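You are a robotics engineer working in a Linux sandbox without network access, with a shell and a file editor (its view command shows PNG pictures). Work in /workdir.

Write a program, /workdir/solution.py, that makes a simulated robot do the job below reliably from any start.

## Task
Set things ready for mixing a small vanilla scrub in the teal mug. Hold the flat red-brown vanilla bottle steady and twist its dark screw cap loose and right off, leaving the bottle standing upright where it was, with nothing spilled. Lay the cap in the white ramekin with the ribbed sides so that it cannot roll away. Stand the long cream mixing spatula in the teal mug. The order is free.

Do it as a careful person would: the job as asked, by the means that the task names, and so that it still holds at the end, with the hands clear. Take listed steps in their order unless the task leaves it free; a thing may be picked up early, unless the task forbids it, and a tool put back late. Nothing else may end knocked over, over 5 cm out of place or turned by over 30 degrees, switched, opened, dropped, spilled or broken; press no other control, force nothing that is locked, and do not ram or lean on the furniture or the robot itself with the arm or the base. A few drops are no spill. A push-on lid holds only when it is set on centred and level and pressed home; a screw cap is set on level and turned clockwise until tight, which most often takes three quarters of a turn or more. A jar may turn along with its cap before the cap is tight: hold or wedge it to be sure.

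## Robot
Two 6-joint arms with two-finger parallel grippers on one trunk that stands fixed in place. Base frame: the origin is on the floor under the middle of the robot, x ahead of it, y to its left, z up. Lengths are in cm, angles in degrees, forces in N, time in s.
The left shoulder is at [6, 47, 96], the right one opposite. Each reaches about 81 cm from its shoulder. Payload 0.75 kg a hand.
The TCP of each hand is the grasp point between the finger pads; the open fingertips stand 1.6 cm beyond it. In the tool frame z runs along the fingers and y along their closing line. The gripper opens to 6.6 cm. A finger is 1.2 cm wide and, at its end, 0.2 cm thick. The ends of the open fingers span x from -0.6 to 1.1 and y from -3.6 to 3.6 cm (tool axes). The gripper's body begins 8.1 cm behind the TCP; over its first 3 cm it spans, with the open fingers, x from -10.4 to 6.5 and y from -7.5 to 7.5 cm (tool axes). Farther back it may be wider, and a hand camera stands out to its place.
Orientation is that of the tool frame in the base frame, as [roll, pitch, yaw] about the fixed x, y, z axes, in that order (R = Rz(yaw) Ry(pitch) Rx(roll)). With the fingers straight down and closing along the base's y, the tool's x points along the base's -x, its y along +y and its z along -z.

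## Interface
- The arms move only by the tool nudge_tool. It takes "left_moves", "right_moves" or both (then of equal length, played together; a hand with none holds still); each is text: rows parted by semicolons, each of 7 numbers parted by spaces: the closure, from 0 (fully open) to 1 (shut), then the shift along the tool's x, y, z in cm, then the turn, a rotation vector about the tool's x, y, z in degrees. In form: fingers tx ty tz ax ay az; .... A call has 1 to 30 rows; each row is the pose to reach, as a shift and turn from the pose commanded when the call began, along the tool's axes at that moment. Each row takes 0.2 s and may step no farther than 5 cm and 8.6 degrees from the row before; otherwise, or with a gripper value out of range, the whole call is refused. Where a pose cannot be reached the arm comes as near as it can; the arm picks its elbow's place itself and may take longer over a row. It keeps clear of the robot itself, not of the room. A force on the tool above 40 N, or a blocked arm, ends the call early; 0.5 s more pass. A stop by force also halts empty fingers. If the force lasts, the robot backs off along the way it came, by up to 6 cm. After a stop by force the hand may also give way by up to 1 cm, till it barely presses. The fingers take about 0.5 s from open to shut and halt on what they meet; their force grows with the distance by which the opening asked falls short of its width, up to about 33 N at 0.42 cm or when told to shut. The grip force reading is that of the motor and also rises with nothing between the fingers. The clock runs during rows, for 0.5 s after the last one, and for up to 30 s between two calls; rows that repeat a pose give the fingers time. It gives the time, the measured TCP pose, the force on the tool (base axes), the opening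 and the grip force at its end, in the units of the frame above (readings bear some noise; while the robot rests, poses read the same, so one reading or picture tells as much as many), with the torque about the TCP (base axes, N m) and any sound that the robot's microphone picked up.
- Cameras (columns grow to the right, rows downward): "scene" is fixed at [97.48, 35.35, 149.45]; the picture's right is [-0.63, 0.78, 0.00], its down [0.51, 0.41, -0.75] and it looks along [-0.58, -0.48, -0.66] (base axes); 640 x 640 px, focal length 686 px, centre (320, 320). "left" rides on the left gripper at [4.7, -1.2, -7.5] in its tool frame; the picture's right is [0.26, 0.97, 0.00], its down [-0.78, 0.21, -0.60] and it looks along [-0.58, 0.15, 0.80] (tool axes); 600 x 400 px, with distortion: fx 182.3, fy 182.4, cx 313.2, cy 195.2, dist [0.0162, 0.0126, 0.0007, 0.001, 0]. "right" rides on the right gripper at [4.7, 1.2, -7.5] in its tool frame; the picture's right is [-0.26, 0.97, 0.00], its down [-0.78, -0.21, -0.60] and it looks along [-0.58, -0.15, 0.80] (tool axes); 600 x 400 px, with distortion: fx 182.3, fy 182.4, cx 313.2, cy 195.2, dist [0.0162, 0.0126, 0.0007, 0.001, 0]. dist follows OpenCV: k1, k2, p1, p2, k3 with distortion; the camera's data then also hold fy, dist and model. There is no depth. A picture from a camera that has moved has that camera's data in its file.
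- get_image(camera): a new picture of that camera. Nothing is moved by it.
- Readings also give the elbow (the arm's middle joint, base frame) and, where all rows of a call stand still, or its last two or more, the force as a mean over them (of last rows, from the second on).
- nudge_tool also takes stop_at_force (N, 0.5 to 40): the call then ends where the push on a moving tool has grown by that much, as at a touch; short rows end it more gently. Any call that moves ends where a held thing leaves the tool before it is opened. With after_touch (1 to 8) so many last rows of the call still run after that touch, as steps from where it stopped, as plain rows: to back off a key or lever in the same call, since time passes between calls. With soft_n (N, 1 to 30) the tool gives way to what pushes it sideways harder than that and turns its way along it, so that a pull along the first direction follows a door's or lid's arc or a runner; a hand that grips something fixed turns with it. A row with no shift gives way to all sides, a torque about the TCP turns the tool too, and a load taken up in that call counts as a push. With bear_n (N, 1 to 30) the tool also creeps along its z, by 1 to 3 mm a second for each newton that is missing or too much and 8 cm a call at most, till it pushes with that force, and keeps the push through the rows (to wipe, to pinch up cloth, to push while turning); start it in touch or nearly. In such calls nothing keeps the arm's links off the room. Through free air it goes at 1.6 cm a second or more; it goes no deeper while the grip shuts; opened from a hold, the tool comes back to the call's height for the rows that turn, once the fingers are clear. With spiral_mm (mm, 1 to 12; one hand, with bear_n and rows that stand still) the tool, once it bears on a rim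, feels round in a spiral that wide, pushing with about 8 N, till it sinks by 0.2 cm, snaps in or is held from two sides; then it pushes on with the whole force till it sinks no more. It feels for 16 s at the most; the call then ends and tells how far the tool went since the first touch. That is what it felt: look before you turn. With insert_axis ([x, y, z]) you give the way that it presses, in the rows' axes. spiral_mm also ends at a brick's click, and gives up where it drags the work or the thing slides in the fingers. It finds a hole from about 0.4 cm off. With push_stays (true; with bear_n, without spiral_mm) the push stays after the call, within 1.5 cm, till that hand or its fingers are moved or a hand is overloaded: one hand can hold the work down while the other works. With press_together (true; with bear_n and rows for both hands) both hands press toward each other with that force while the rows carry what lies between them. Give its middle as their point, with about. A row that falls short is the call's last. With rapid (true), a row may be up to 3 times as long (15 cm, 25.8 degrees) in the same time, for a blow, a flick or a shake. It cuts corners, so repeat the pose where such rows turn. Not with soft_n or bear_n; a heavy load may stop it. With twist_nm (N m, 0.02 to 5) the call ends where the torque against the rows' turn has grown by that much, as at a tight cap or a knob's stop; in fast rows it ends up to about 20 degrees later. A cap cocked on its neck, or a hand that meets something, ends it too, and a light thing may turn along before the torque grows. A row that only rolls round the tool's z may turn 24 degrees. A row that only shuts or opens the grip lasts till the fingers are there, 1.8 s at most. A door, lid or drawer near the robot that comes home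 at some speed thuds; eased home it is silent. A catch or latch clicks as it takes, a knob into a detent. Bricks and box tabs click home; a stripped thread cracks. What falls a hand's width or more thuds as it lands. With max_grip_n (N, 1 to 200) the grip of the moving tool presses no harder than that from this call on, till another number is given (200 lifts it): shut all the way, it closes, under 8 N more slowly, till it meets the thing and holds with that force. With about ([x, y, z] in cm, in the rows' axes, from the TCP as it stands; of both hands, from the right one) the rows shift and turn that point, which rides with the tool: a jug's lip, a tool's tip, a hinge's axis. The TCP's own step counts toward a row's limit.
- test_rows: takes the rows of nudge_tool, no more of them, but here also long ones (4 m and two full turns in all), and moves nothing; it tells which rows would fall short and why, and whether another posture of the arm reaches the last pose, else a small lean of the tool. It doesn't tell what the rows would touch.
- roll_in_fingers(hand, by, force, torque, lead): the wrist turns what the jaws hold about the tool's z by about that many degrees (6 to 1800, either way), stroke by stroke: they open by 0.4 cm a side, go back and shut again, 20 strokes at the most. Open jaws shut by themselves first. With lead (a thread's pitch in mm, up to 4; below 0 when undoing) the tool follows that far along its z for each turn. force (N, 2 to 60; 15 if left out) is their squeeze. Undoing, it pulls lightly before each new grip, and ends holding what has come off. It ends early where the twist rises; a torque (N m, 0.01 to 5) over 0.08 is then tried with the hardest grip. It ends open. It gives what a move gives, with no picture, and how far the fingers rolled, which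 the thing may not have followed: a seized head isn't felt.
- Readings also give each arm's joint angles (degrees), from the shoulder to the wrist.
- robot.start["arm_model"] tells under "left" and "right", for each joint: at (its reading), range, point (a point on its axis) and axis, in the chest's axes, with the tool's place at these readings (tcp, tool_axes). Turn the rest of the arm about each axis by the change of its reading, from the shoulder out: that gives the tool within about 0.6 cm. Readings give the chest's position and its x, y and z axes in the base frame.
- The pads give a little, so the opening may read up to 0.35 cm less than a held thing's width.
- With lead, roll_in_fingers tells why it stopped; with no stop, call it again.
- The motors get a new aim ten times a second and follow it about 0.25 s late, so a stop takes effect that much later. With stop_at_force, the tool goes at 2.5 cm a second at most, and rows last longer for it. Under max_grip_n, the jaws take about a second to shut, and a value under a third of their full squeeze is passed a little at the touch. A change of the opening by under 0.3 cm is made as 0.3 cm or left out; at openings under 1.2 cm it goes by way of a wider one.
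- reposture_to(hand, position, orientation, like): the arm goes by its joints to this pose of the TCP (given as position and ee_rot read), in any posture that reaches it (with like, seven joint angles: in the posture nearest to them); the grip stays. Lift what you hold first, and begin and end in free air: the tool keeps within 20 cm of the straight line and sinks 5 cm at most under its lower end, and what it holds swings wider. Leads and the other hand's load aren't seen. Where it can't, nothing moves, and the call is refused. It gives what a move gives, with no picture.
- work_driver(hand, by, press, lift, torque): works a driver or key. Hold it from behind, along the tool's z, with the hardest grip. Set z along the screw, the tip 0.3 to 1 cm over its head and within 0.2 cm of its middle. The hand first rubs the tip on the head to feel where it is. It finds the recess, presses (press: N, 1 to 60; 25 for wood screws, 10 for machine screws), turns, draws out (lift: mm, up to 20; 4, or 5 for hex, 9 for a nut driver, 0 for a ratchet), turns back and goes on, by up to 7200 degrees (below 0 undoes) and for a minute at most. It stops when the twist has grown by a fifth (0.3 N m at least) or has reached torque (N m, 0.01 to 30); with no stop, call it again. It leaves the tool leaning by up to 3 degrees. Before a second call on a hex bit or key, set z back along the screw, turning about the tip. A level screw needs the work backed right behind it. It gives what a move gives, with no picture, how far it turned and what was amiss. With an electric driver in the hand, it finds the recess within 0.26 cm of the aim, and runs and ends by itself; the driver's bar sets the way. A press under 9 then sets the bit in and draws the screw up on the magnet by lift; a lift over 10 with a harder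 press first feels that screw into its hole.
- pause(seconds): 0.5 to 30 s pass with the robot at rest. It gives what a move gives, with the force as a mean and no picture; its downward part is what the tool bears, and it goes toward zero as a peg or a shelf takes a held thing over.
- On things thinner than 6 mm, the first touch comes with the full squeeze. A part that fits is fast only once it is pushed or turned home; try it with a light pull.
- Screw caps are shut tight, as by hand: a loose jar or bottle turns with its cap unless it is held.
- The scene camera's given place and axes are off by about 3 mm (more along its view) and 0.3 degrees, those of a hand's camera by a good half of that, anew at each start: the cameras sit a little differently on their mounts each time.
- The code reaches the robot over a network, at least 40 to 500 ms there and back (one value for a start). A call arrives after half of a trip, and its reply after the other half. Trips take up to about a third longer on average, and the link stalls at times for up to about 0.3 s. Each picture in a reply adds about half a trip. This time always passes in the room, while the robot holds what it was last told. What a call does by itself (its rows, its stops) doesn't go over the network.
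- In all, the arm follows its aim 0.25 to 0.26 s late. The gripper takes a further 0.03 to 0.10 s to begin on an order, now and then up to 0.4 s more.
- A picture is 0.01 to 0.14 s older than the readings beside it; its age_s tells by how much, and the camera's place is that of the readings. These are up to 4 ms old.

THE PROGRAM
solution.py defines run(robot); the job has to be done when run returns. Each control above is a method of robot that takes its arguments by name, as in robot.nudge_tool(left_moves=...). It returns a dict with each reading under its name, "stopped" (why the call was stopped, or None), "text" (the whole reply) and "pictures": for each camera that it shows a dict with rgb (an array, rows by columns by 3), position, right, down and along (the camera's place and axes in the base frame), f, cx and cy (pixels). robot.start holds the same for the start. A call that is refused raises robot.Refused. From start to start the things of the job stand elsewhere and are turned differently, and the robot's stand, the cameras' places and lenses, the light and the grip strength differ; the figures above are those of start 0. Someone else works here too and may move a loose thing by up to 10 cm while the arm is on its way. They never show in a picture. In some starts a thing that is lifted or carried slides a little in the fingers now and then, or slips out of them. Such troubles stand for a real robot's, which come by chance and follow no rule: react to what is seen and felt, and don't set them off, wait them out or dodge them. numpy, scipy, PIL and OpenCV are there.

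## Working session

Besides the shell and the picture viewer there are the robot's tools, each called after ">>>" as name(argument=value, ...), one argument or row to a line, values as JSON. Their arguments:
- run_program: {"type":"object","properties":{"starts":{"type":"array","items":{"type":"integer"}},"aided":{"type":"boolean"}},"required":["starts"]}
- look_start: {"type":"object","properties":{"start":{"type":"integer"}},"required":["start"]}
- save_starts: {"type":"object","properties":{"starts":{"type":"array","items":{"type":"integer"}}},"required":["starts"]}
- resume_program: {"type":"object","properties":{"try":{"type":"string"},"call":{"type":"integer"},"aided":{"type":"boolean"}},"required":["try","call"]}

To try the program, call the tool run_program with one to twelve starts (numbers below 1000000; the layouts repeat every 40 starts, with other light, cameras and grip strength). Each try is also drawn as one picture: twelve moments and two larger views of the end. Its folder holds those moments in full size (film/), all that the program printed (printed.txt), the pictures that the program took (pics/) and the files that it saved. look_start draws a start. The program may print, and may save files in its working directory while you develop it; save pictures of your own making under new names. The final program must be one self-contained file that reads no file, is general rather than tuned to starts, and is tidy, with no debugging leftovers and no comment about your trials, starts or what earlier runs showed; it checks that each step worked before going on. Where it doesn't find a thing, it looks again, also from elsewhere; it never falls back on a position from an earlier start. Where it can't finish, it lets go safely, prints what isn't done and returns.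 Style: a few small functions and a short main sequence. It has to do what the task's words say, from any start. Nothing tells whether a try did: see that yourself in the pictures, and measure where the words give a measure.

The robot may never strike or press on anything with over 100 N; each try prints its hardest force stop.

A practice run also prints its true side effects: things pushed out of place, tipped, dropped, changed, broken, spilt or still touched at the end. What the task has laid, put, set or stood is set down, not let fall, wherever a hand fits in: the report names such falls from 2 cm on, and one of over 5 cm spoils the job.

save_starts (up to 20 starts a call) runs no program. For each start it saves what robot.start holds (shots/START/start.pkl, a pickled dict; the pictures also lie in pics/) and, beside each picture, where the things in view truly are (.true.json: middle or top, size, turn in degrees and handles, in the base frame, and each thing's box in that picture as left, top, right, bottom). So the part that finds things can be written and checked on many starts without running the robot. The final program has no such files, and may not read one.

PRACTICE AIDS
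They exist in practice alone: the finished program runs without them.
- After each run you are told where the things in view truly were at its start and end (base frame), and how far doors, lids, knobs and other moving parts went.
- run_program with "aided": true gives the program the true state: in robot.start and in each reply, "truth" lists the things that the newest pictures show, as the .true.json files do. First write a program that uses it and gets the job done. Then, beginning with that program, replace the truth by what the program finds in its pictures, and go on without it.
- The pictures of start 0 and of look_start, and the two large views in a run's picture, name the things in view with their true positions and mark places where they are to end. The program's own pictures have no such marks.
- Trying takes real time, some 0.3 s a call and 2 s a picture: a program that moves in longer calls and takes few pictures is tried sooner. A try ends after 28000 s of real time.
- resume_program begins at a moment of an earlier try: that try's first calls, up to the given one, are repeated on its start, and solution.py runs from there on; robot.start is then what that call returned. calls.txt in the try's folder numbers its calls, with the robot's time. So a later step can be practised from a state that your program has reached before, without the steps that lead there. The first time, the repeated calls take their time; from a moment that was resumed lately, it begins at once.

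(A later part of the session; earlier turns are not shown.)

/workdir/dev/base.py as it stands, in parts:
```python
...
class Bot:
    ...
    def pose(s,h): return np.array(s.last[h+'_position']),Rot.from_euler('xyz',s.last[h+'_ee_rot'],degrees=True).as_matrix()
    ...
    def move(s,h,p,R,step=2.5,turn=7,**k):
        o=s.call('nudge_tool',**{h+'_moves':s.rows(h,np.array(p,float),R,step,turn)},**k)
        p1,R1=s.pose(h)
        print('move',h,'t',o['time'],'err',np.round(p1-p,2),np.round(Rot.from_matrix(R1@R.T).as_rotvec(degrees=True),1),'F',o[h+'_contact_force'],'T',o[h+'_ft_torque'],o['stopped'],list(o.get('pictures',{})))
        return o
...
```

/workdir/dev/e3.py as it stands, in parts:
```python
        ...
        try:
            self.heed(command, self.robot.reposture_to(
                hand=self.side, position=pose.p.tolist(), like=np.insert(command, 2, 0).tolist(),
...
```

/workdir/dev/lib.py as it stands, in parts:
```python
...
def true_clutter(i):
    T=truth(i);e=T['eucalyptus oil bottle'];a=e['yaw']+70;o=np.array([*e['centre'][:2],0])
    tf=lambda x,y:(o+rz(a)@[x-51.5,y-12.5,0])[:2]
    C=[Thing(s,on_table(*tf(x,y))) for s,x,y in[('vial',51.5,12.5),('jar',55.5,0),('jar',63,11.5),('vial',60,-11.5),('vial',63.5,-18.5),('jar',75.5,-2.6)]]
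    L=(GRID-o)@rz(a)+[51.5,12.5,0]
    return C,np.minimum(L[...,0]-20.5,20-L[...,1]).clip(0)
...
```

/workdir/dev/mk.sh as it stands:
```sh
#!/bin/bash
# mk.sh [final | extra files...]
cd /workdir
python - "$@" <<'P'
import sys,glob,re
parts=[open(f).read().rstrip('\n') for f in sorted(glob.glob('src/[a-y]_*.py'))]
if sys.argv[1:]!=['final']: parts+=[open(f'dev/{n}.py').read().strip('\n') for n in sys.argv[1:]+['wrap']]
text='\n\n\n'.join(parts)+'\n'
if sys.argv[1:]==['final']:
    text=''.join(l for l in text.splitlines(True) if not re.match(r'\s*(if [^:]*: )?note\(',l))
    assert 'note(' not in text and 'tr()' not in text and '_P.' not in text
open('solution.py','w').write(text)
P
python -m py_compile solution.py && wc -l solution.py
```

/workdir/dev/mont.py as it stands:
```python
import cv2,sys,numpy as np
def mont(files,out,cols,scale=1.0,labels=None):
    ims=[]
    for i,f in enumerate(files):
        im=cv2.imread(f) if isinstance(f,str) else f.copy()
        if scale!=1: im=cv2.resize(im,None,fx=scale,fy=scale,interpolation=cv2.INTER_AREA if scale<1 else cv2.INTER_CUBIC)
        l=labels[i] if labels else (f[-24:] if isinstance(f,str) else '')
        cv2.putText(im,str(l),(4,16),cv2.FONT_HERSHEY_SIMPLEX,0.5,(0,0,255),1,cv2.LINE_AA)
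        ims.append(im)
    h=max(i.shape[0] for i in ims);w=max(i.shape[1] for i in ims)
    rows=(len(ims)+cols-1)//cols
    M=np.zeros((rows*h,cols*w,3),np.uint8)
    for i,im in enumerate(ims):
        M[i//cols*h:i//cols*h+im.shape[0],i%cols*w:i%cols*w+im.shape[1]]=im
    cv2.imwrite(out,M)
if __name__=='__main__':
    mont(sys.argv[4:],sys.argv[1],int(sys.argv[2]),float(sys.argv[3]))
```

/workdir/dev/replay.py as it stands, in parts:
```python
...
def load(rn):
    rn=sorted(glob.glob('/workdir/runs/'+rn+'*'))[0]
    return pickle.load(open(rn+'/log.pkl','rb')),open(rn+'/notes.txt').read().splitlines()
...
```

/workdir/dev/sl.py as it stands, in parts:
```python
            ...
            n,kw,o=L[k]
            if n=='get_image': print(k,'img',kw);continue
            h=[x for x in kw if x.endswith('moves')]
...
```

>>> run_program(
  starts=[232,233,234,235,236,237,238,239],
)

```text
start 232: the program ran to its end; ended at 433 s after 233 calls; force stops 0; side effects: none; picture: runs/040_start232/film.png
truly, at the start (base frame, cm): vanilla extract bottle middle [48.9, -2.9, 81.1], turned 23.0 degrees; vanilla cap middle [48.9, -2.9, 85.8], turned 23.0 degrees; table ramekin top [41.2, 7.4, 76.8], turned 121.0 degrees; mixing spatula middle [59.2, 9.7, 76.2], turned 45.0 degrees; mug middle [66.8, -22.9, 80.7], turned 170.0 degrees; ramekin middle [41.2, 7.4, 78.3], turned 121.0 degrees; lid middle [55.9, 17.0, 83.4], turned -25.0 degrees; eucalyptus oil bottle middle [55.9, 17.0, 80.0], turned -25.0 degrees
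truly, at the end (base frame, cm): vanilla extract bottle middle [48.8, -2.7, 81.1], turned 24.0 degrees; vanilla cap middle [41.6, 7.2, 77.5], turned -55.0 degrees; mixing spatula middle [67.0, -24.4, 83.9], turned 41.0 degrees; mug middle [66.8, -22.9, 80.7], turned 170.0 degrees; lid middle [55.9, 17.0, 83.4], turned -25.0 degrees; ramekin middle [41.2, 7.4, 78.3], turned 121.0 degrees; eucalyptus oil bottle middle [55.9, 17.0, 80.0], turned -25.0 degrees; gift jar lid middle [64.7, 24.4, 81.1], turned -5.0 degrees; small gift jar middle [64.7, 24.4, 78.8], turned -5.0 degrees
truly, parts that move: dial turns from 0 (shut) to 355 (open) degrees: 0 at the start, 0 to 0 on the way, 0 at the end
Done: the cap is in the ramekin.
Done: the spatula is in the mug.

start 233: the program ran to its end; ended at 402 s after 267 calls; force stops 0; side effects: none; picture: runs/040_start233/film.png
truly, at the start (base frame, cm): vanilla extract bottle middle [46.0, 16.0, 81.1], turned 71.0 degrees; vanilla cap middle [46.0, 16.0, 85.8], turned 71.0 degrees; table ramekin top [32.7, 1.5, 76.8], turned 50.0 degrees; mixing spatula middle [56.5, 8.4, 76.2], turned -43.0 degrees; mug middle [53.0, -11.8, 80.7], turned 154.0 degrees; lid middle [48.8, 24.1, 83.4], turned -25.0 degrees; ramekin middle [32.7, 1.5, 78.3], turned 50.0 degrees; eucalyptus oil bottle middle [48.8, 24.1, 80.0], turned -25.0 degrees; gift jar lid middle [57.6, 31.5, 81.1], turned -5.0 degrees; gift jar lid middle [60.5, 18.1, 81.1], turned -45.0 degrees; small gift jar middle [57.6, 31.5, 78.8], turned -5.0 degrees; small gift jar middle [60.5, 18.1, 78.8], turned -45.0 degrees; lid middle [71.8, 13.1, 83.4], turned -60.0 degrees
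truly, at the end (base frame, cm): vanilla extract bottle middle [46.1, 15.7, 81.1], turned 69.0 degrees; vanilla cap middle [32.8, 1.5, 77.5], turned -96.0 degrees; table ramekin top [32.7, 1.5, 76.8], turned 50.0 degrees; mixing spatula middle [54.2, -10.6, 83.9], turned -80.0 degrees; mug middle [53.0, -11.8, 80.7], turned 154.0 degrees; lid middle [48.8, 24.1, 83.4], turned -25.0 degrees; eucalyptus oil bottle middle [48.8, 24.1, 80.0], turned -25.0 degrees; gift jar lid middle [57.6, 31.5, 81.1], turned -5.0 degrees; small gift jar middle [57.6, 31.5, 78.8], turned -5.0 degrees; gift jar lid middle [60.5, 18.1, 81.1], turned -45.0 degrees; ramekin middle [32.7, 1.5, 78.3], turned 50.0 degrees; small gift jar middle [60.5, 18.1, 78.8], turned -45.0 degrees; dial middle [67.2, 42.5, 80.8], turned to 0.0 degrees (shut 0.0, open 355.0)
truly, parts that move: dial turns from 0 (shut) to 355 (open) degrees: 0 at the start, 0 to 0 on the way, 0 at the end
Done: the cap is in the ramekin.
Trouble: the left arm was stopped: stopped in row 5 (left hand): the held thing left the tool; the commanded pose is now the measured one
Done: the spatula is in the mug.

start 234: the program ran to its end; ended at 341 s after 203 calls; force stops 0; side effects: none; picture: runs/040_start234/film.png
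truly, at the start (base frame, cm): vanilla extract bottle middle [51.8, 5.3, 81.1], turned -19.0 degrees; vanilla cap middle [51.8, 5.3, 85.8], turned -19.0 degrees; table ramekin top [35.9, 1.3, 76.8], turned -96.0 degrees; mixing spatula middle [52.1, 16.8, 76.2], turned 45.0 degrees; mug middle [61.7, -17.8, 80.7], turned -58.0 degrees; lid middle [48.8, 24.0, 83.4], turned -25.0 degrees; ramekin middle [35.9, 1.3, 78.3], turned -96.0 degrees; eucalyptus oil bottle middle [48.8, 24.0, 80.0], turned -25.0 degrees; gift jar lid middle [60.5, 18.0, 81.1], turned -45.0 degrees; gift jar lid middle [57.6, 31.5, 81.1], turned -5.0 degrees; small gift jar middle [60.5, 18.0, 78.8], turned -45.0 degrees; small gift jar middle [57.6, 31.5, 78.8], turned -5.0 degrees; lid middle [71.8, 13.1, 83.4], turned -60.0 degrees
truly, at the end (base frame, cm): vanilla extract bottle middle [52.2, 5.3, 81.1], turned -19.0 degrees; vanilla cap middle [35.9, 1.1, 77.5], turned 47.0 degrees; table ramekin top [35.8, 1.3, 76.8], turned -95.0 degrees; mixing spatula middle [59.3, -14.9, 83.8], turned -44.0 degrees; mug middle [61.7, -17.8, 80.7], turned -58.0 degrees; lid middle [48.8, 24.0, 83.4], turned -25.0 degrees; eucalyptus oil bottle middle [48.8, 24.0, 80.0], turned -25.0 degrees; gift jar lid middle [57.6, 31.5, 81.1], turned -5.0 degrees; small gift jar middle [57.6, 31.5, 78.8], turned -5.0 degrees; gift jar lid middle [60.5, 18.0, 81.1], turned -45.0 degrees; ramekin middle [35.8, 1.3, 78.3], turned -95.0 degrees; small gift jar middle [60.5, 18.0, 78.8], turned -45.0 degrees
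truly, parts that move: dial turns from 0 (shut) to 355 (open) degrees: 0 at the start, 0 to 0 on the way, 0 at the end
Done: the cap is in the ramekin.
Done: the spatula is in the mug.

start 235: the program ran to its end; ended at 456 s after 278 calls; force stops 0; side effects: none; picture: runs/040_start235/film.png
truly, at the start (base frame, cm): vanilla extract bottle middle [58.6, 3.1, 81.1], turned 101.0 degrees; vanilla cap middle [58.6, 3.1, 85.8], turned 101.0 degrees; table ramekin top [35.8, 15.1, 76.8], turned -163.0 degrees; mixing spatula middle [50.8, 8.9, 76.2], turned 64.0 degrees; mug middle [52.5, -17.6, 80.7], turned -43.0 degrees; lid middle [48.8, 24.1, 83.4], turned -25.0 degrees; ramekin middle [35.8, 15.1, 78.3], turned -163.0 degrees; eucalyptus oil bottle middle [48.8, 24.1, 80.0], turned -25.0 degrees; gift jar lid middle [60.5, 18.1, 81.1], turned -45.0 degrees; gift jar lid middle [57.6, 31.5, 81.1], turned -5.0 degrees; small gift jar middle [60.5, 18.1, 78.8], turned -45.0 degrees; small gift jar middle [57.6, 31.5, 78.8], turned -5.0 degrees
truly, at the end (base frame, cm): vanilla extract bottle middle [58.7, 2.8, 81.1], turned 100.0 degrees; vanilla cap middle [35.6, 16.9, 77.5], turned 145.0 degrees; table ramekin top [35.8, 14.7, 76.8], turned -161.0 degrees; mixing spatula middle [52.8, -17.6, 83.9], turned 141.0 degrees; mug middle [52.5, -17.6, 80.7], turned -43.0 degrees; lid middle [48.8, 24.1, 83.4], turned -25.0 degrees; eucalyptus oil bottle middle [48.8, 24.1, 80.0], turned -25.0 degrees; ramekin middle [35.8, 14.7, 78.3], turned -161.0 degrees; gift jar lid middle [57.6, 31.5, 81.1], turned -5.0 degrees; small gift jar middle [57.6, 31.5, 78.8], turned -5.0 degrees; gift jar lid middle [60.5, 18.1, 81.1], turned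 -45.0 degrees; small gift jar middle [60.5, 18.1, 78.8], turned -45.0 degrees
truly, parts that move: dial turns from 0 (shut) to 355 (open) degrees: 0 at the start, 0 to 0 on the way, 0 at the end
Done: the cap is in the ramekin.
Trouble: the right arm was stopped: stopped in row 9 (right hand): the held thing left the tool; the commanded pose is now the measured one
Done: the spatula is in the mug.

start 236: the program ran to its end; ended at 322 s after 194 calls; force stops 0; side effects: none; picture: runs/040_start236/film.png
truly, at the start (base frame, cm): vanilla extract bottle middle [43.7, 2.9, 81.1], turned -84.0 degrees; vanilla cap middle [43.7, 2.9, 85.8], turned -84.0 degrees; table ramekin top [31.4, 20.0, 76.8], turned 91.0 degrees; mixing spatula middle [44.0, 17.5, 76.2], turned -69.0 degrees; mug middle [33.1, -7.3, 80.7], turned -149.0 degrees; ramekin middle [31.4, 20.0, 78.3], turned 91.0 degrees; lid middle [51.5, 17.5, 83.4], turned -70.0 degrees; eucalyptus oil bottle middle [51.5, 17.5, 80.0], turned -70.0 degrees; gift jar lid middle [55.5, 5.0, 81.1], turned -90.0 degrees; lid middle [60.0, -6.5, 83.4], turned -105.0 degrees; gift jar lid middle [63.0, 16.5, 81.1], turned -50.0 degrees; small gift jar middle [55.5, 5.0, 78.8], turned -90.0 degrees; small gift jar middle [63.0, 16.5, 78.8], turned -50.0 degrees; tea tree oil bottle middle [60.0, -6.5, 80.0], turned -105.0 degrees; lid middle [63.5, -13.5, 83.4], turned -80.0 degrees; lavender oil bottle middle [63.5, -13.5, 80.0], turned -80.0 degrees
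truly, at the end (base frame, cm): vanilla extract bottle middle [43.8, 2.8, 81.1], turned -84.0 degrees; vanilla cap middle [31.2, 20.3, 77.5], turned 159.0 degrees; mixing spatula middle [34.1, -8.4, 83.9], turned 83.0 degrees; mug middle [33.1, -7.3, 80.7], turned -149.0 degrees; ramekin middle [31.4, 20.0, 78.3], turned 91.0 degrees; lid middle [51.5, 17.5, 83.4], turned -70.0 degrees; eucalyptus oil bottle middle [51.5, 17.5, 80.0], turned -70.0 degrees; metal screw band middle [58.5, -30.2, 76.8], turned -60.0 degrees; flat metal lid middle [58.5, -30.2, 76.1], turned -76.0 degrees; honey bottle middle [61.6, -40.9, 78.8], turned -66.0 degrees; lid middle [63.5, -13.5, 83.4], turned -80.0 degrees; gift jar lid middle [55.5, 5.0, 81.1], turned -90.0 degrees; lid middle [60.0, -6.5, 83.4], turned -105.0 degrees; quilted glass jar middle [61.1, -49.9, 81.1], turned -90.0 degrees; small gift jar middle [55.5, 5.0, 78.8], turned -90.0 degrees
truly, parts that move: dial turns from 0 (shut) to 355 (open) degrees: 0 at the start, 0 to 0 on the way, 0 at the end
Done: the cap is in the ramekin.
Done: the spatula is in the mug.

start 237: the program ran to its end; ended at 321 s after 199 calls; force stops 0; side effects: none; picture: runs/040_start237/film.png
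truly, at the start (base frame, cm): vanilla extract bottle middle [42.8, 13.8, 81.1], turned 150.0 degrees; vanilla cap middle [42.8, 13.8, 85.8], turned 150.0 degrees; table ramekin top [32.5, 18.7, 76.8], turned 40.0 degrees; mixing spatula middle [46.6, 29.9, 76.2], turned -60.0 degrees; mug middle [64.5, 11.6, 80.7], turned -122.0 degrees; ramekin middle [32.5, 18.7, 78.3], turned 40.0 degrees; lid middle [48.8, 38.2, 83.4], turned -25.0 degrees; eucalyptus oil bottle middle [48.8, 38.2, 80.0], turned -25.0 degrees
truly, at the end (base frame, cm): vanilla extract bottle middle [42.6, 14.1, 81.1], turned 149.0 degrees; vanilla cap middle [32.5, 18.6, 77.5], turned 36.0 degrees; table ramekin top [32.5, 18.7, 76.8], turned 40.0 degrees; mixing spatula middle [66.3, 11.3, 83.9], turned 120.0 degrees; mug middle [64.5, 11.6, 80.7], turned -122.0 degrees; lid middle [48.8, 38.2, 83.4], turned -25.0 degrees; ramekin middle [32.5, 18.7, 78.3], turned 40.0 degrees; eucalyptus oil bottle middle [48.8, 38.2, 80.0], turned -25.0 degrees; gift jar lid middle [60.5, 32.2, 81.1], turned -45.0 degrees; gift jar lid middle [57.6, 45.6, 81.1], turned -5.0 degrees; small gift jar middle [60.5, 32.2, 78.8], turned -45.0 degrees; small gift jar middle [57.6, 45.6, 78.8], turned -5.0 degrees
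Done: the cap is in the ramekin.
Trouble: the spatula is no longer where it was
Done: the spatula is in the mug.

start 238: the program ran to its end; ended at 354 s after 217 calls; force stops 0; side effects: none; picture: runs/040_start238/film.png
truly, at the start (base frame, cm): vanilla extract bottle middle [41.7, 9.1, 81.1], turned -163.0 degrees; vanilla cap middle [41.7, 9.1, 85.8], turned -163.0 degrees; table ramekin top [36.5, -1.1, 76.8], turned 8.0 degrees; mixing spatula middle [52.1, 16.8, 76.2], turned 45.0 degrees; mug middle [56.3, -14.1, 80.7], turned -102.0 degrees; lid middle [48.8, 24.0, 83.4], turned -25.0 degrees; eucalyptus oil bottle middle [48.8, 24.0, 80.0], turned -25.0 degrees; ramekin middle [36.5, -1.1, 78.3], turned 8.0 degrees; gift jar lid middle [60.5, 18.0, 81.1], turned -45.0 degrees; gift jar lid middle [57.6, 31.5, 81.1], turned -5.0 degrees; small gift jar middle [60.5, 18.0, 78.8], turned -45.0 degrees; small gift jar middle [57.6, 31.5, 78.8], turned -5.0 degrees
truly, at the end (base frame, cm): vanilla extract bottle middle [41.5, 9.1, 81.1], turned -163.0 degrees; vanilla cap middle [36.1, -1.4, 77.5], turned 135.0 degrees; table ramekin top [36.5, -1.1, 76.8], turned 8.0 degrees; mixing spatula middle [55.3, -10.9, 83.9], turned -41.0 degrees; mug middle [56.3, -14.1, 80.7], turned -102.0 degrees; lid middle [48.8, 24.0, 83.4], turned -25.0 degrees; eucalyptus oil bottle middle [48.8, 24.0, 80.0], turned -25.0 degrees; gift jar lid middle [57.6, 31.5, 81.1], turned -5.0 degrees; small gift jar middle [57.6, 31.5, 78.8], turned -5.0 degrees; gift jar lid middle [60.5, 18.0, 81.1], turned -45.0 degrees; small gift jar middle [60.5, 18.0, 78.8], turned -45.0 degrees; ramekin middle [36.5, -1.1, 78.3], turned 8.0 degrees
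truly, parts that move: dial turns from 0 (shut) to 355 (open) degrees: 0 at the start, 0 to 0 on the way, 0 at the end
Done: the cap is in the ramekin.
Trouble: the spatula is no longer where it was
Done: the spatula is in the mug.

start 239: the program ran to its end; ended at 356 s after 218 calls; force stops 0; side effects: spent bottle/cap on the floor; spent bottle broken; gift jar was pushed out of place; spent bottle/cap was pushed out of place; picture: runs/040_start239/film.png
truly, at the start (base frame, cm): vanilla extract bottle middle [51.5, 11.3, 81.1], turned -77.0 degrees; vanilla cap middle [51.5, 11.3, 85.8], turned -77.0 degrees; table ramekin top [32.8, 13.6, 76.8], turned 50.0 degrees; mixing spatula middle [63.3, 18.6, 76.2], turned 43.0 degrees; mug middle [53.6, -9.0, 80.7], turned 78.0 degrees; lid middle [48.8, 31.1, 83.4], turned -25.0 degrees; ramekin middle [32.8, 13.6, 78.3], turned 50.0 degrees; eucalyptus oil bottle middle [48.8, 31.1, 80.0], turned -25.0 degrees; gift jar lid middle [60.5, 25.1, 81.1], turned -45.0 degrees; gift jar lid middle [57.6, 38.5, 81.1], turned -5.0 degrees; small gift jar middle [60.5, 25.1, 78.8], turned -45.0 degrees; small gift jar middle [57.6, 38.5, 78.8], turned -5.0 degrees; lid middle [71.8, 20.2, 83.4], turned -60.0 degrees; tea tree oil bottle middle [71.8, 20.2, 80.0], turned -60.0 degrees
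truly, at the end (base frame, cm): vanilla extract bottle middle [51.4, 11.2, 81.1], turned -74.0 degrees; mixing spatula middle [54.7, -12.1, 83.9], turned 141.0 degrees; mug middle [53.6, -9.0, 80.7], turned 78.0 degrees; gift jar lid middle [47.1, 28.7, 81.1], turned -61.0 degrees; small gift jar middle [47.1, 28.7, 78.8], turned -61.0 degrees; ramekin middle [32.8, 13.7, 78.3], turned 50.0 degrees; gift jar lid middle [57.6, 38.5, 81.1], turned -5.0 degrees
Done: the cap is in the ramekin.
Done: the spatula is in the mug.
```

View /workdir/runs/040_start239/film.png

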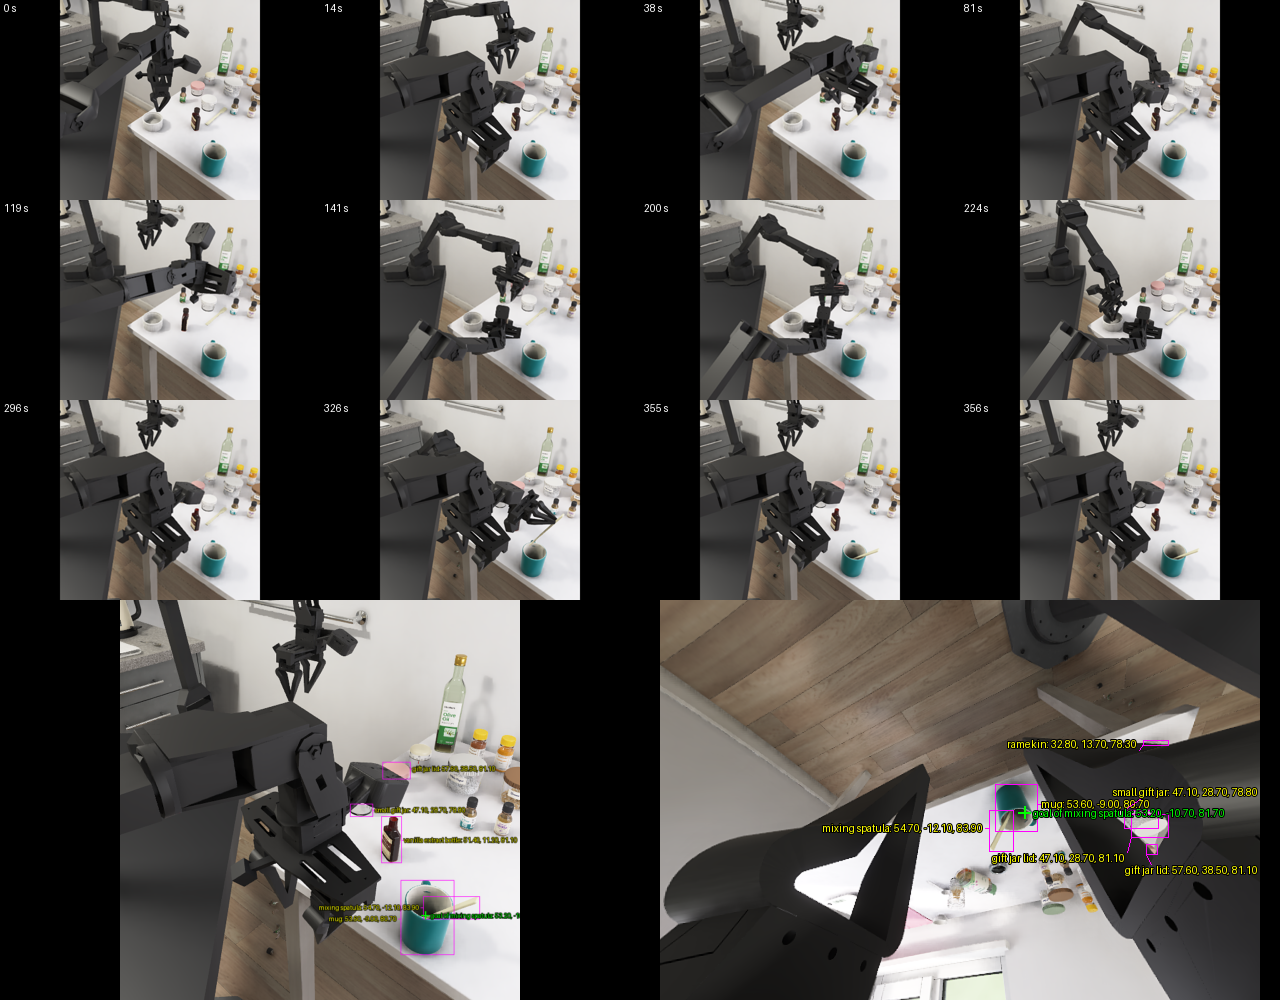

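```bash
cd /workdir; ls runs/040_start239/pics | grep png | tr '\n' ' '; echo; cat runs/040_start239/calls.txt | tr '\n' ';' | sed 's/nudge_tool/n/g; s/get_image/IMG/g; s/reposture_to/R/g; s/ s / /g'; ls runs/040_start239/film; ls -d runs/*_start{39,79,119,159}
```

```text
000_left.png 000_right.png 000_scene.png 006_scene.png 010_scene.png 011_left.png 014_scene.png 015_left.png 018_scene.png 019_left.png 020_scene.png 026_scene.png 027_right.png 030_right.png 034_right.png 035_scene.png 043_scene.png 044_left.png 046_left.png 051_left.png 077_scene.png 078_right.png 080_right.png 082_right.png 091_left.png 094_left.png 096_left.png 136_right.png 138_right.png 145_scene.png 146_left.png 148_scene.png 149_left.png 151_scene.png 152_left.png 158_left.png 162_scene.png 174_scene.png 175_left.png 177_left.png 180_left.png 199_scene.png 200_left.png 202_left.png 208_left.png 215_scene.png 216_left.png 217_right.png 222_scene.png 223_left.png 224_right.png 225_scene.png 226_left.png 228_scene.png 229_left.png 232_scene.png 233_left.png 239_left.png 245_scene.png 246_scene.png 
1 2.2 n;2 3.1 R;3 5.9 n;4 6.7 R;5 6.8 IMG;6 13.2 n;7 14.1 R;8 14.2 IMG;9 14.6 IMG;10 16.4 n;11 17.3 R;12 17.4 IMG;13 17.8 IMG;14 20.1 n;15 20.9 R;16 21.0 IMG;17 21.5 IMG;18 21.8 IMG;19 26.2 n;20 27.0 R;21 31.0 n;22 31.9 R;23 32.0 IMG;24 32.4 IMG;25 34.4 n;26 35.2 R;27 35.3 IMG;28 37.7 n;29 38.5 R;30 38.6 IMG;31 39.0 IMG;32 42.7 n;33 43.5 R;34 74.6 n;35 80.4 n;36 81.2 R;37 81.4 IMG;38 81.6 IMG;39 83.3 n;40 83.4 IMG;41 85.1 n;42 86.1 n;43 87.2 n;44 87.3 IMG;45 88.5 n;46 89.6 n;47 91.1 n;48 92.7 n;49 96.7 n;50 98.2 n;51 99.4 n;52 100.6 n;53 101.7 n;54 102.7 n;55 103.7 n;56 105.7 n;57 112.3 n;58 113.1 R;59 114.6 n;60 118.5 n;61 119.8 R;62 125.2 n;63 126.1 R;64 126.2 IMG;65 126.4 IMG;66 128.2 n;67 128.3 IMG;68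 130.0 n;69 130.1 IMG;70 131.4 n;71 132.5 n;72 133.5 n;73 134.7 n;74 135.8 n;75 139.5 n;76 140.5 R;77 140.6 IMG;78 142.5 n;79 142.6 IMG;80 144.1 n;81 144.2 IMG;82 145.4 n;83 147.0 n;84 149.4 n;85 150.2 n;86 152.9 n;87 154.0 n;88 156.4 n;89 157.4 n;90 159.8 n;91 160.9 n;92 161.9 n;93 164.3 n;94 165.3 n;95 167.9 n;96 169.0 n;97 171.4 n;98 172.2 n;99 174.6 n;100 175.7 n;101 178.3 n;102 179.3 n;103 181.7 n;104 182.7 n;105 185.4 n;106 186.4 n;107 188.8 n;108 189.8 n;109 190.8 n;110 193.3 n;111 194.3 n;112 196.9 n;113 197.9 n;114 200.3 n;115 200.5 IMG;116 202.3 n;117 202.4 IMG;118 204.6 n;119 212.0 n;120 218.6 n;121 220.0 n;122 220.8 R;123 220.9 IMG;124 221.2 IMG;125 222.3 n;126 222.4 IMG;127 222.7 IMG;128 224.3 n;129 224.4 IMG;130 224.7 IMG;131 227.0 n;132 228.0 n;133 229.3 n;134 231.6 n;135 232.6 n;136 232.7 IMG;137 239.2 n;138 240.0 R;139 240.1 IMG;140 241.2 n;141 242.2 n;142 244.3 n;143 250.2 n;144 251.4 R;145 255.1 n;146 255.9 R;147 257.0 n;148 263.5 n;149 264.3 R;150 264.4 IMG;151 264.6 IMG;152 266.4 n;153 266.5 IMG;154 268.2 n;155 269.3 n;156 269.4 IMG;157 270.7 n;158 272.2 n;159 273.9 n;160 278.3 n;161 279.5 n;162 280.7 n;163 281.9 n;164 283.0 n;165 284.0 n;166 285.0 n;167 287.1 n;168 292.9 n;169 293.7 R;170 295.6 n;171 300.2 n;172 301.1 R;173 301.2 IMG;174 301.4 IMG;175 303.1 n;176 303.2 IMG;177 305.0 n;178 306.0 n;179 307.0 n;180 308.0 n;181 309.0 n;182 309.1 IMG;183 310.9 n;184 311.9 n;185 312.9 n;186 314.6 n;187 317.5 n;188 317.6 IMG;189 317.8 IMG;190 317.9 IMG;191 321.4 n;192 322.6 R;193 325.4 n;194 326.3 R;195 326.4 IMG;196 326.6 IMG;197 326.7 IMG;198 327.1 IMG;199 327.3 IMG;200 328.5 n;201 328.6 IMG;202 328.9 IMG;203 331.4 n;204 332.4 n;205 332.6 IMG;206 332.8 IMG;207 334.7 n;208 335.8 n;209 336.6 n;210 338.6 n;211 339.6 n;212 339.7 IMG;213 347.1 n;214 348.3 R;215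 354.3 n;216 355.1 R;217 355.2 IMG;218 355.5 IMG;00_0s.png
01_14s.png
02_38s.png
03_81s.png
04_119s.png
05_141s.png
06_200s.png
07_224s.png
08_296s.png
09_326s.png
10_355s.png
11_356s.png
runs/020_start79
runs/022_start79
runs/023_start79
runs/028_start119
runs/029_start159ls: cannot access 'runs/*_start39': No such file or directory
```

```bash
cd /workdir/runs/040_start239/pics && python /workdir/dev/mont.py /workdir/dev/z.png 3 1 199_scene.png 215_scene.png 222_scene.png 200_left.png 202_left.png 208_left.png 216_left.png 217_right.png 011_left.png
```

```text
(no output)
```

View /workdir/dev/z.png

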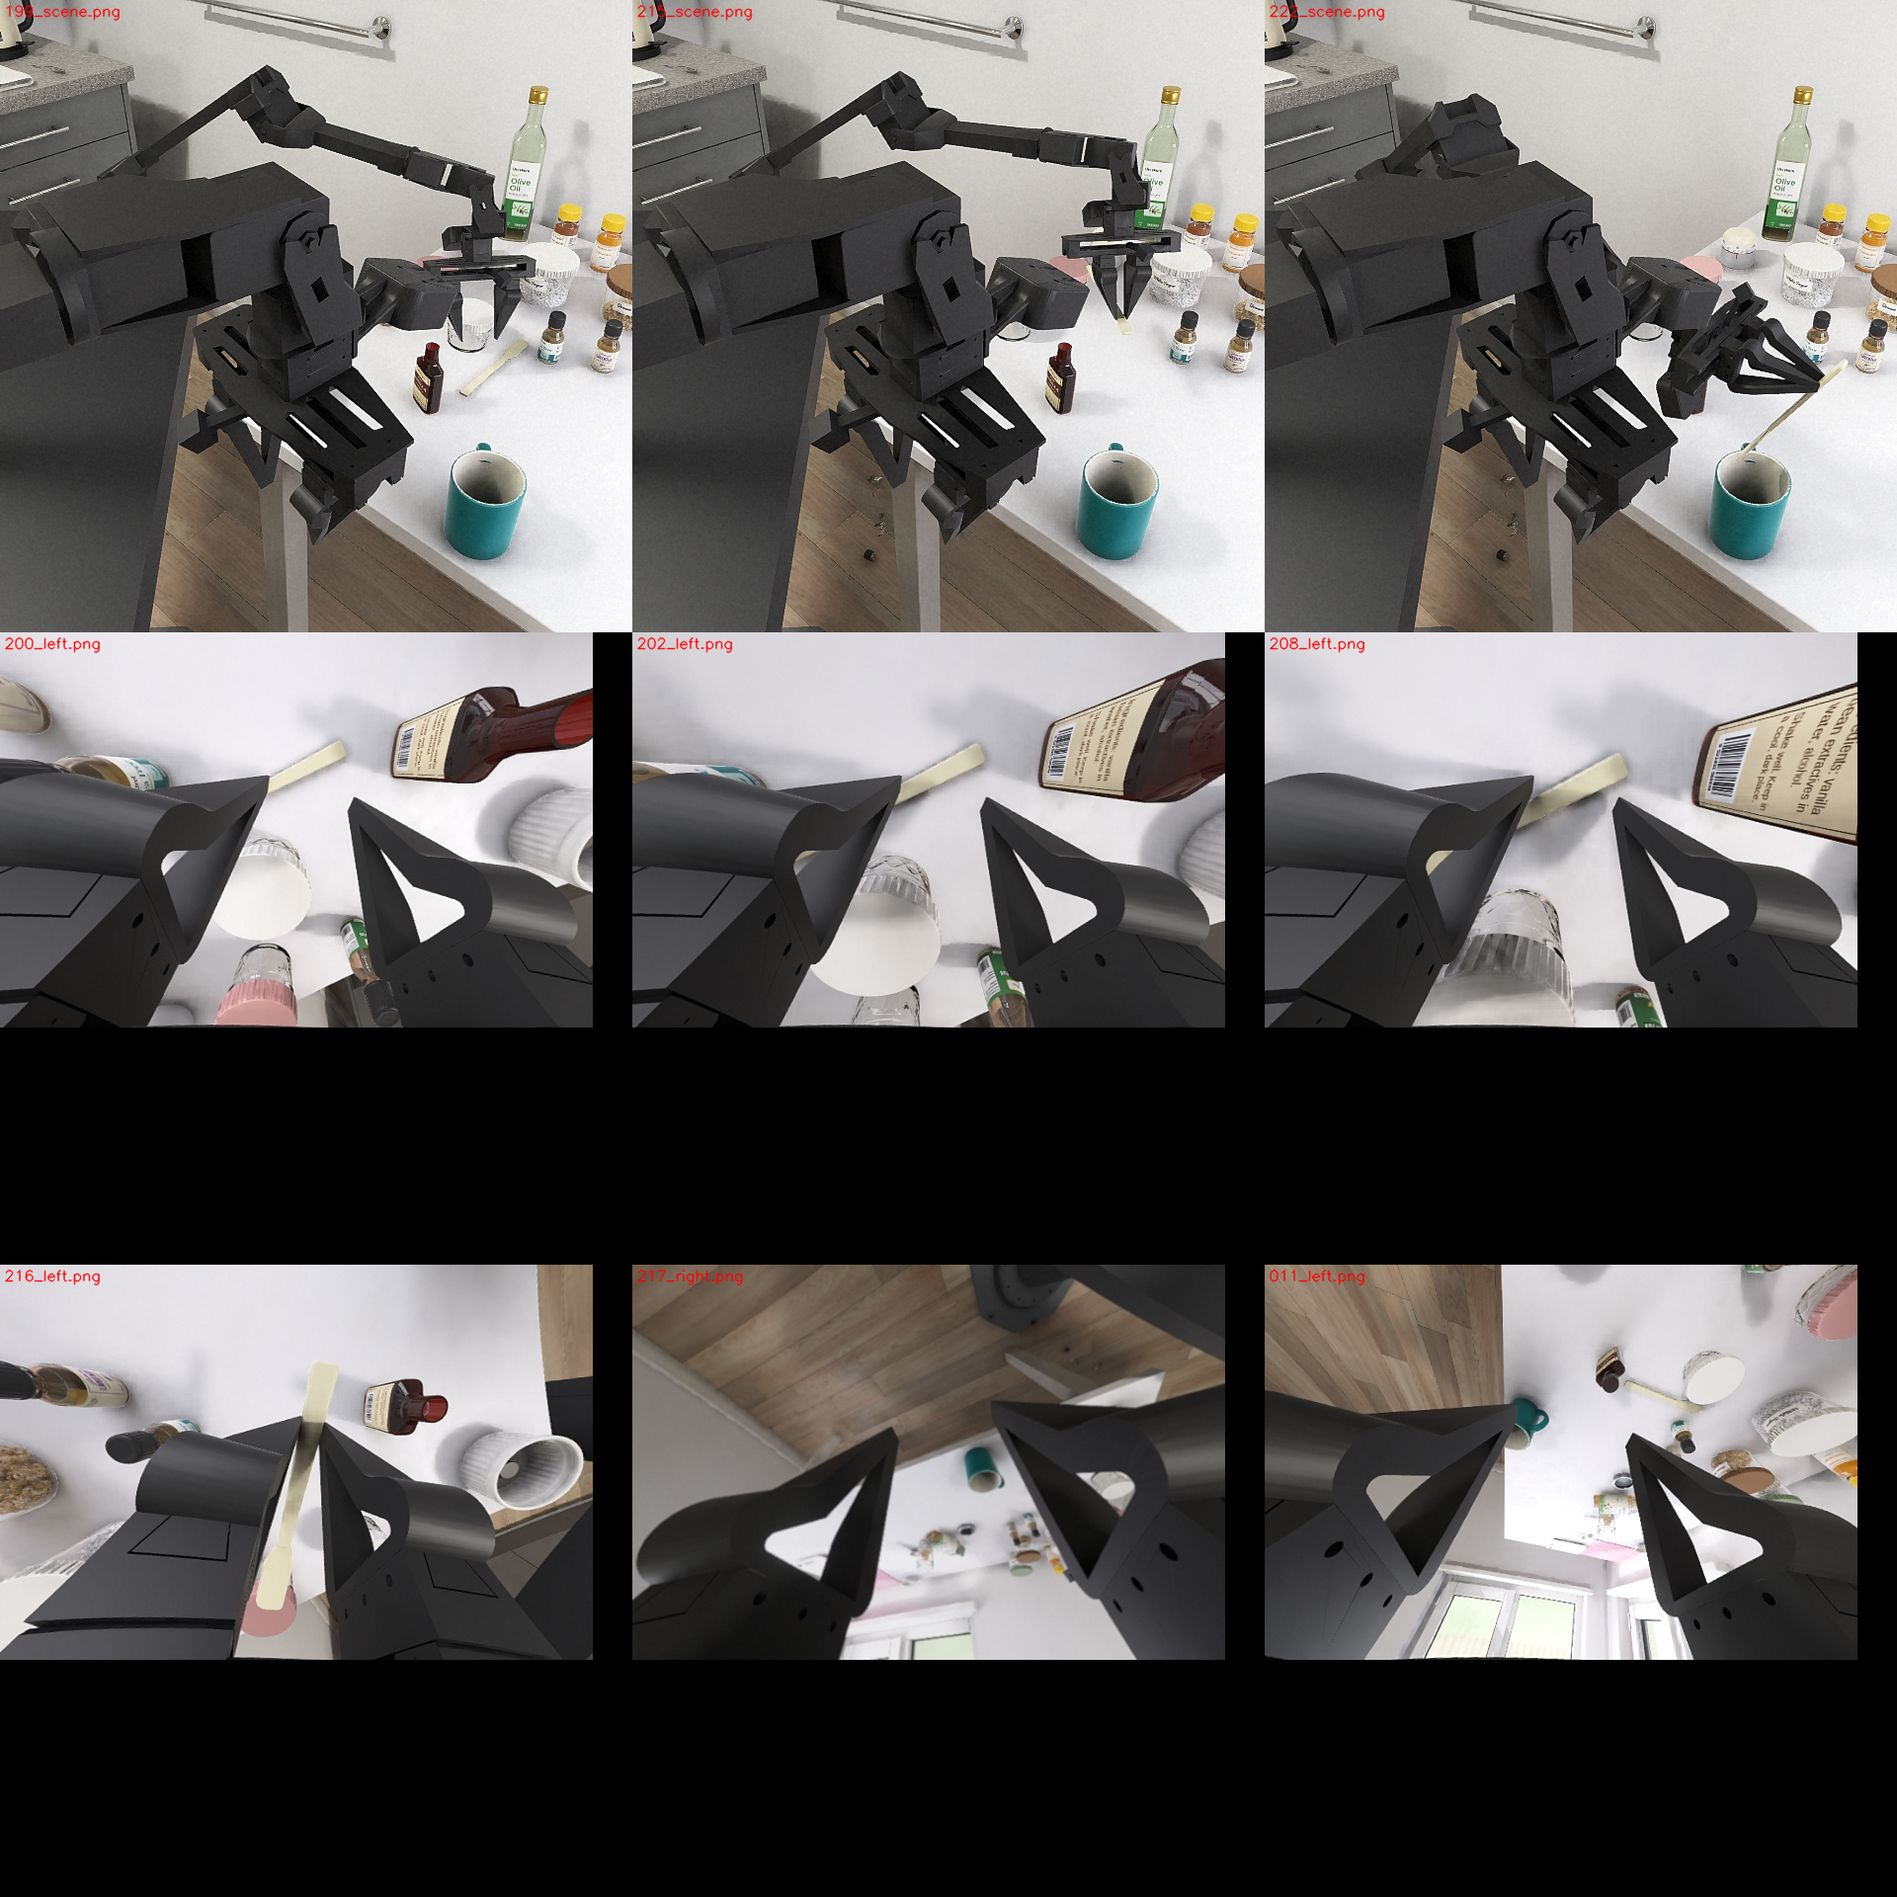

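```bash
cd /workdir/dev && cat early.py truth.py near.py; cat > cl1.py <<'P'
from lib import *
for rn in sorted(glob.glob('/workdir/runs/03[1345]_*')):
    i=int(rn.split('start')[1])%40
    try: S=pickle.load(open(rn+'/snaps.pkl','rb'))
    except Exception as e: print(rn,'none');continue
    C,depth=true_clutter(i);seen=[]
    for k in sorted(S):
        c=S[k]['clutter']
        if not c: continue
        key=tuple(round(x[1][0],2) for x in c)
        if key in seen: continue
        seen.append(key)
        out=[]
        for t in C:
            d=[(np.linalg.norm(x[1][:2]-t.pose.p[:2]),x[0]) for x in c]
            dd,sh=min(d)
            out.append('%s%s'%('%.1f'%dd if dd<2.5 else 'MISS(%d,%d)'%tuple(t.pose.p[:2]),'' if sh==t.shape or dd>2.5 else '!'))
        print(rn[-12:],k,len(c),*out)
P
python cl1.py
```

```text
LEAST_TURN = 270.0
import json,pickle,numpy as np
def truth(i):
    T={}
    for c in ['scene','left','right']:
        for t in json.load(open(f'/workdir/shots/{i}/pics/000_{c}.true.json'))['things']:
            T.setdefault(t['name'],t)
    return T
def start(i): return pickle.load(open(f'/workdir/shots/{i}/start.pkl','rb'))
if __name__=='__main__':
    names=set()
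    for i in range(40):
        T=truth(i);s=start(i);names|=set(T)
        f=lambda n:('%5.1f %5.1f %4.0f'%(*T[n]['centre'][:2],T[n]['yaw'])) if n in T else '   --   '
        print('%2d'%i,'B',f('vanilla extract bottle'),'|S',f('mixing spatula'),'|M',f('mug'),'|R',f('ramekin'),'|E',f('eucalyptus oil bottle')[:11],'|z',T['mug']['foot_top_z'][0],'cam',np.round(s['scene']['position'] if 'scene' in s else s['pictures']['scene']['position']).astype(int))
    print(names)
    for n in names: print(n,{tuple(truth(i)[n]['size']) for i in range(40) if n in truth(i)})
import sys,glob,pickle,numpy as np
for p in sys.argv[1:]:
  for rn in sorted(glob.glob('/workdir/runs/'+p+'*')):
    L=pickle.load(open(rn+'/log.pkl','rb'));first={};out={};F=(0,0)
    for k,(n,kw,o) in enumerate(L):
        for t in o.get('truth',[]):
            if not t.get('centre') or t['name'] in('lid','gift jar lid','small gift jar','mixing spatula'): continue
            nm=t['name'];f=first.setdefault(nm,t);d=np.linalg.norm(np.subtract(t['centre'],f['centre']));ti=abs((t.get('tilt') or 0)-(f.get('tilt') or 0))
            e=out.setdefault(nm,[0,0,0,0])
            if d>e[0]+.05: e[:2]=d,k
            if ti>e[2]: e[2:]=ti,k
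    s=[]
    for nm,(d,k,ti,j) in out.items():
        if nm=='vanilla cap': continue
        if 'vanilla' in nm: d=0
        if d>.15 or ti>2: s.append('%s d%.1f@%d t%d@%d'%(nm,d,k,ti,j))
    cap=[t for n,kw,o in L for t in o.get('truth',[]) if t['name']=='vanilla cap']
    print(rn[-11:],'cap tilt',cap[-1].get('tilt') if cap else None,'; '.join(s))
031_start102 33 7 0.2 0.3 0.7 0.1 MISS(86,3) MISS(83,23)
031_start129 34 11 1.2 1.0 0.9 1.0 0.9 MISS(76,30)
/031_start90 33 10 0.9 0.8 0.9 1.0 0.7 2.4
/031_start91 33 14 0.3 0.4 0.3 0.4 0.5 1.6
/031_start93 34 12 0.0 0.1 0.5 0.4 0.6 MISS(76,30)
/031_start93 188 9 0.1 0.1 0.4 0.3 0.7 MISS(76,30)
/031_start94 34 11 1.2 0.9 0.9 1.1 0.7 1.6
/031_start94 191 12 1.2 1.0 1.0 1.1 1.0 MISS(76,30)
/031_start95 34 11 1.0 0.9 1.2 1.0 0.6 1.4
/031_start96 34 14 0.8 0.7 0.9 1.0 0.8 MISS(80,-7)
/031_start96 166 19 0.8 0.6 0.8 0.8 0.6 MISS(80,-7)
/031_start97 34 8 0.4 0.5 0.4 0.6 0.4 MISS(76,30)
033_start100 35 8 0.9 0.6 0.8 0.8 1.0 2.0
033_start101 33 11 0.3 0.3 0.5 0.4 0.7 2.4
033_start105 35 10 0.1 0.3 0.6 0.3 0.6 MISS(76,30)
033_start106 33 10 0.4 0.3 0.6 0.2 0.4 0.8
033_start106 205 8 0.4 0.3 0.6 0.2 0.4 0.9
033_start107 62 9 0.9 1.0 0.8 0.9 0.9 2.5
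033_start110 35 15 0.4 0.3 0.3 0.1 0.4 MISS(75,-2)
033_start111 35 11 0.9 0.7 0.6 0.6 0.8 MISS(76,30)
033_start111 168 10 0.9 0.7 0.5 0.6 0.8 MISS(76,30)
/033_start98 35 12 0.1 0.1 0.4 0.1 0.5 2.5
/033_start99 34 10 0.2 0.2 0.6 0.1 0.4 MISS(76,37)
034_start101 33 11 0.2 0.3 0.4 0.2 0.7 MISS(76,30)
034_start107 36 10 0.9 1.0 0.8 0.9 0.9 1.5
034_start113 34 11 0.2 0.3 0.3 0.2 0.5 2.0
034_start113 192 9 0.2 0.3 0.4 0.2 0.5 MISS(76,30)
034_start114 41 11 0.4 0.5 0.7 0.8 0.8 2.4
034_start114 121 9 0.4 0.6 0.7 0.9 0.6 1.4
034_start114 246 9 0.4 0.6 0.7 0.5 0.6 1.6
034_start115 34 10 0.9 0.6 0.7 0.3 0.7 MISS(76,30)
034_start116 35 11 0.5 0.7 0.8 0.9 0.9 2.3
034_start117 35 8 0.4 0.4 0.8 0.5 0.3 MISS(76,44)
034_start118 40 10 0.2 0.4 0.5 0.5 0.6 MISS(76,30)
034_start120 35 8 0.1 0.4 0.5 0.3 MISS(86,10) MISS(83,30)
035_start121 35 10 0.6 0.6 0.6 0.8 1.0 2.3
035_start122 33 14 0.3 0.6 0.5 1.0 0.4 1.9
035_start124 40 14 0.2 0.5 0.6 0.2 0.6 MISS(76,37)
035_start124 119 9 0.2 0.5 0.6 0.2 0.5 1.6
035_start124 312 9 0.3 0.5 0.6 0.3 0.6 2.0
035_start125 33 10 1.2 1.2 1.6 1.1 0.9 2.3
035_start125 246 10 1.2 1.3 1.1 1.1 0.8 2.2
035_start126 35 13 0.6 0.8 0.4 0.5 0.7 MISS(75,-2)
035_start127 39 10 0.7 0.4 0.6 0.3 0.8 MISS(76,30)
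035_start128 35 11 0.6 0.3 0.6 0.5 0.6 2.4
035_start132 33 6 0.7 0.5 0.6 0.7 MISS(86,3) MISS(83,23)
035_start143 35 9 0.2 0.1 0.4 0.1 0.5 2.0
035_start143 170 9 0.1 0.2 0.5 0.2 0.6 MISS(76,30)
035_start143 235 8 0.1 0.3 0.5 0.2 0.7 1.9
035_start143 283 9 0.4 0.2 0.4 0.2 0.6 1.5
035_start143 330 10 0.2 0.1 0.6 0.1 0.6 1.9
```

```bash
cd /workdir && bash dev/mk.sh
```

```text
1848 solution.py
```

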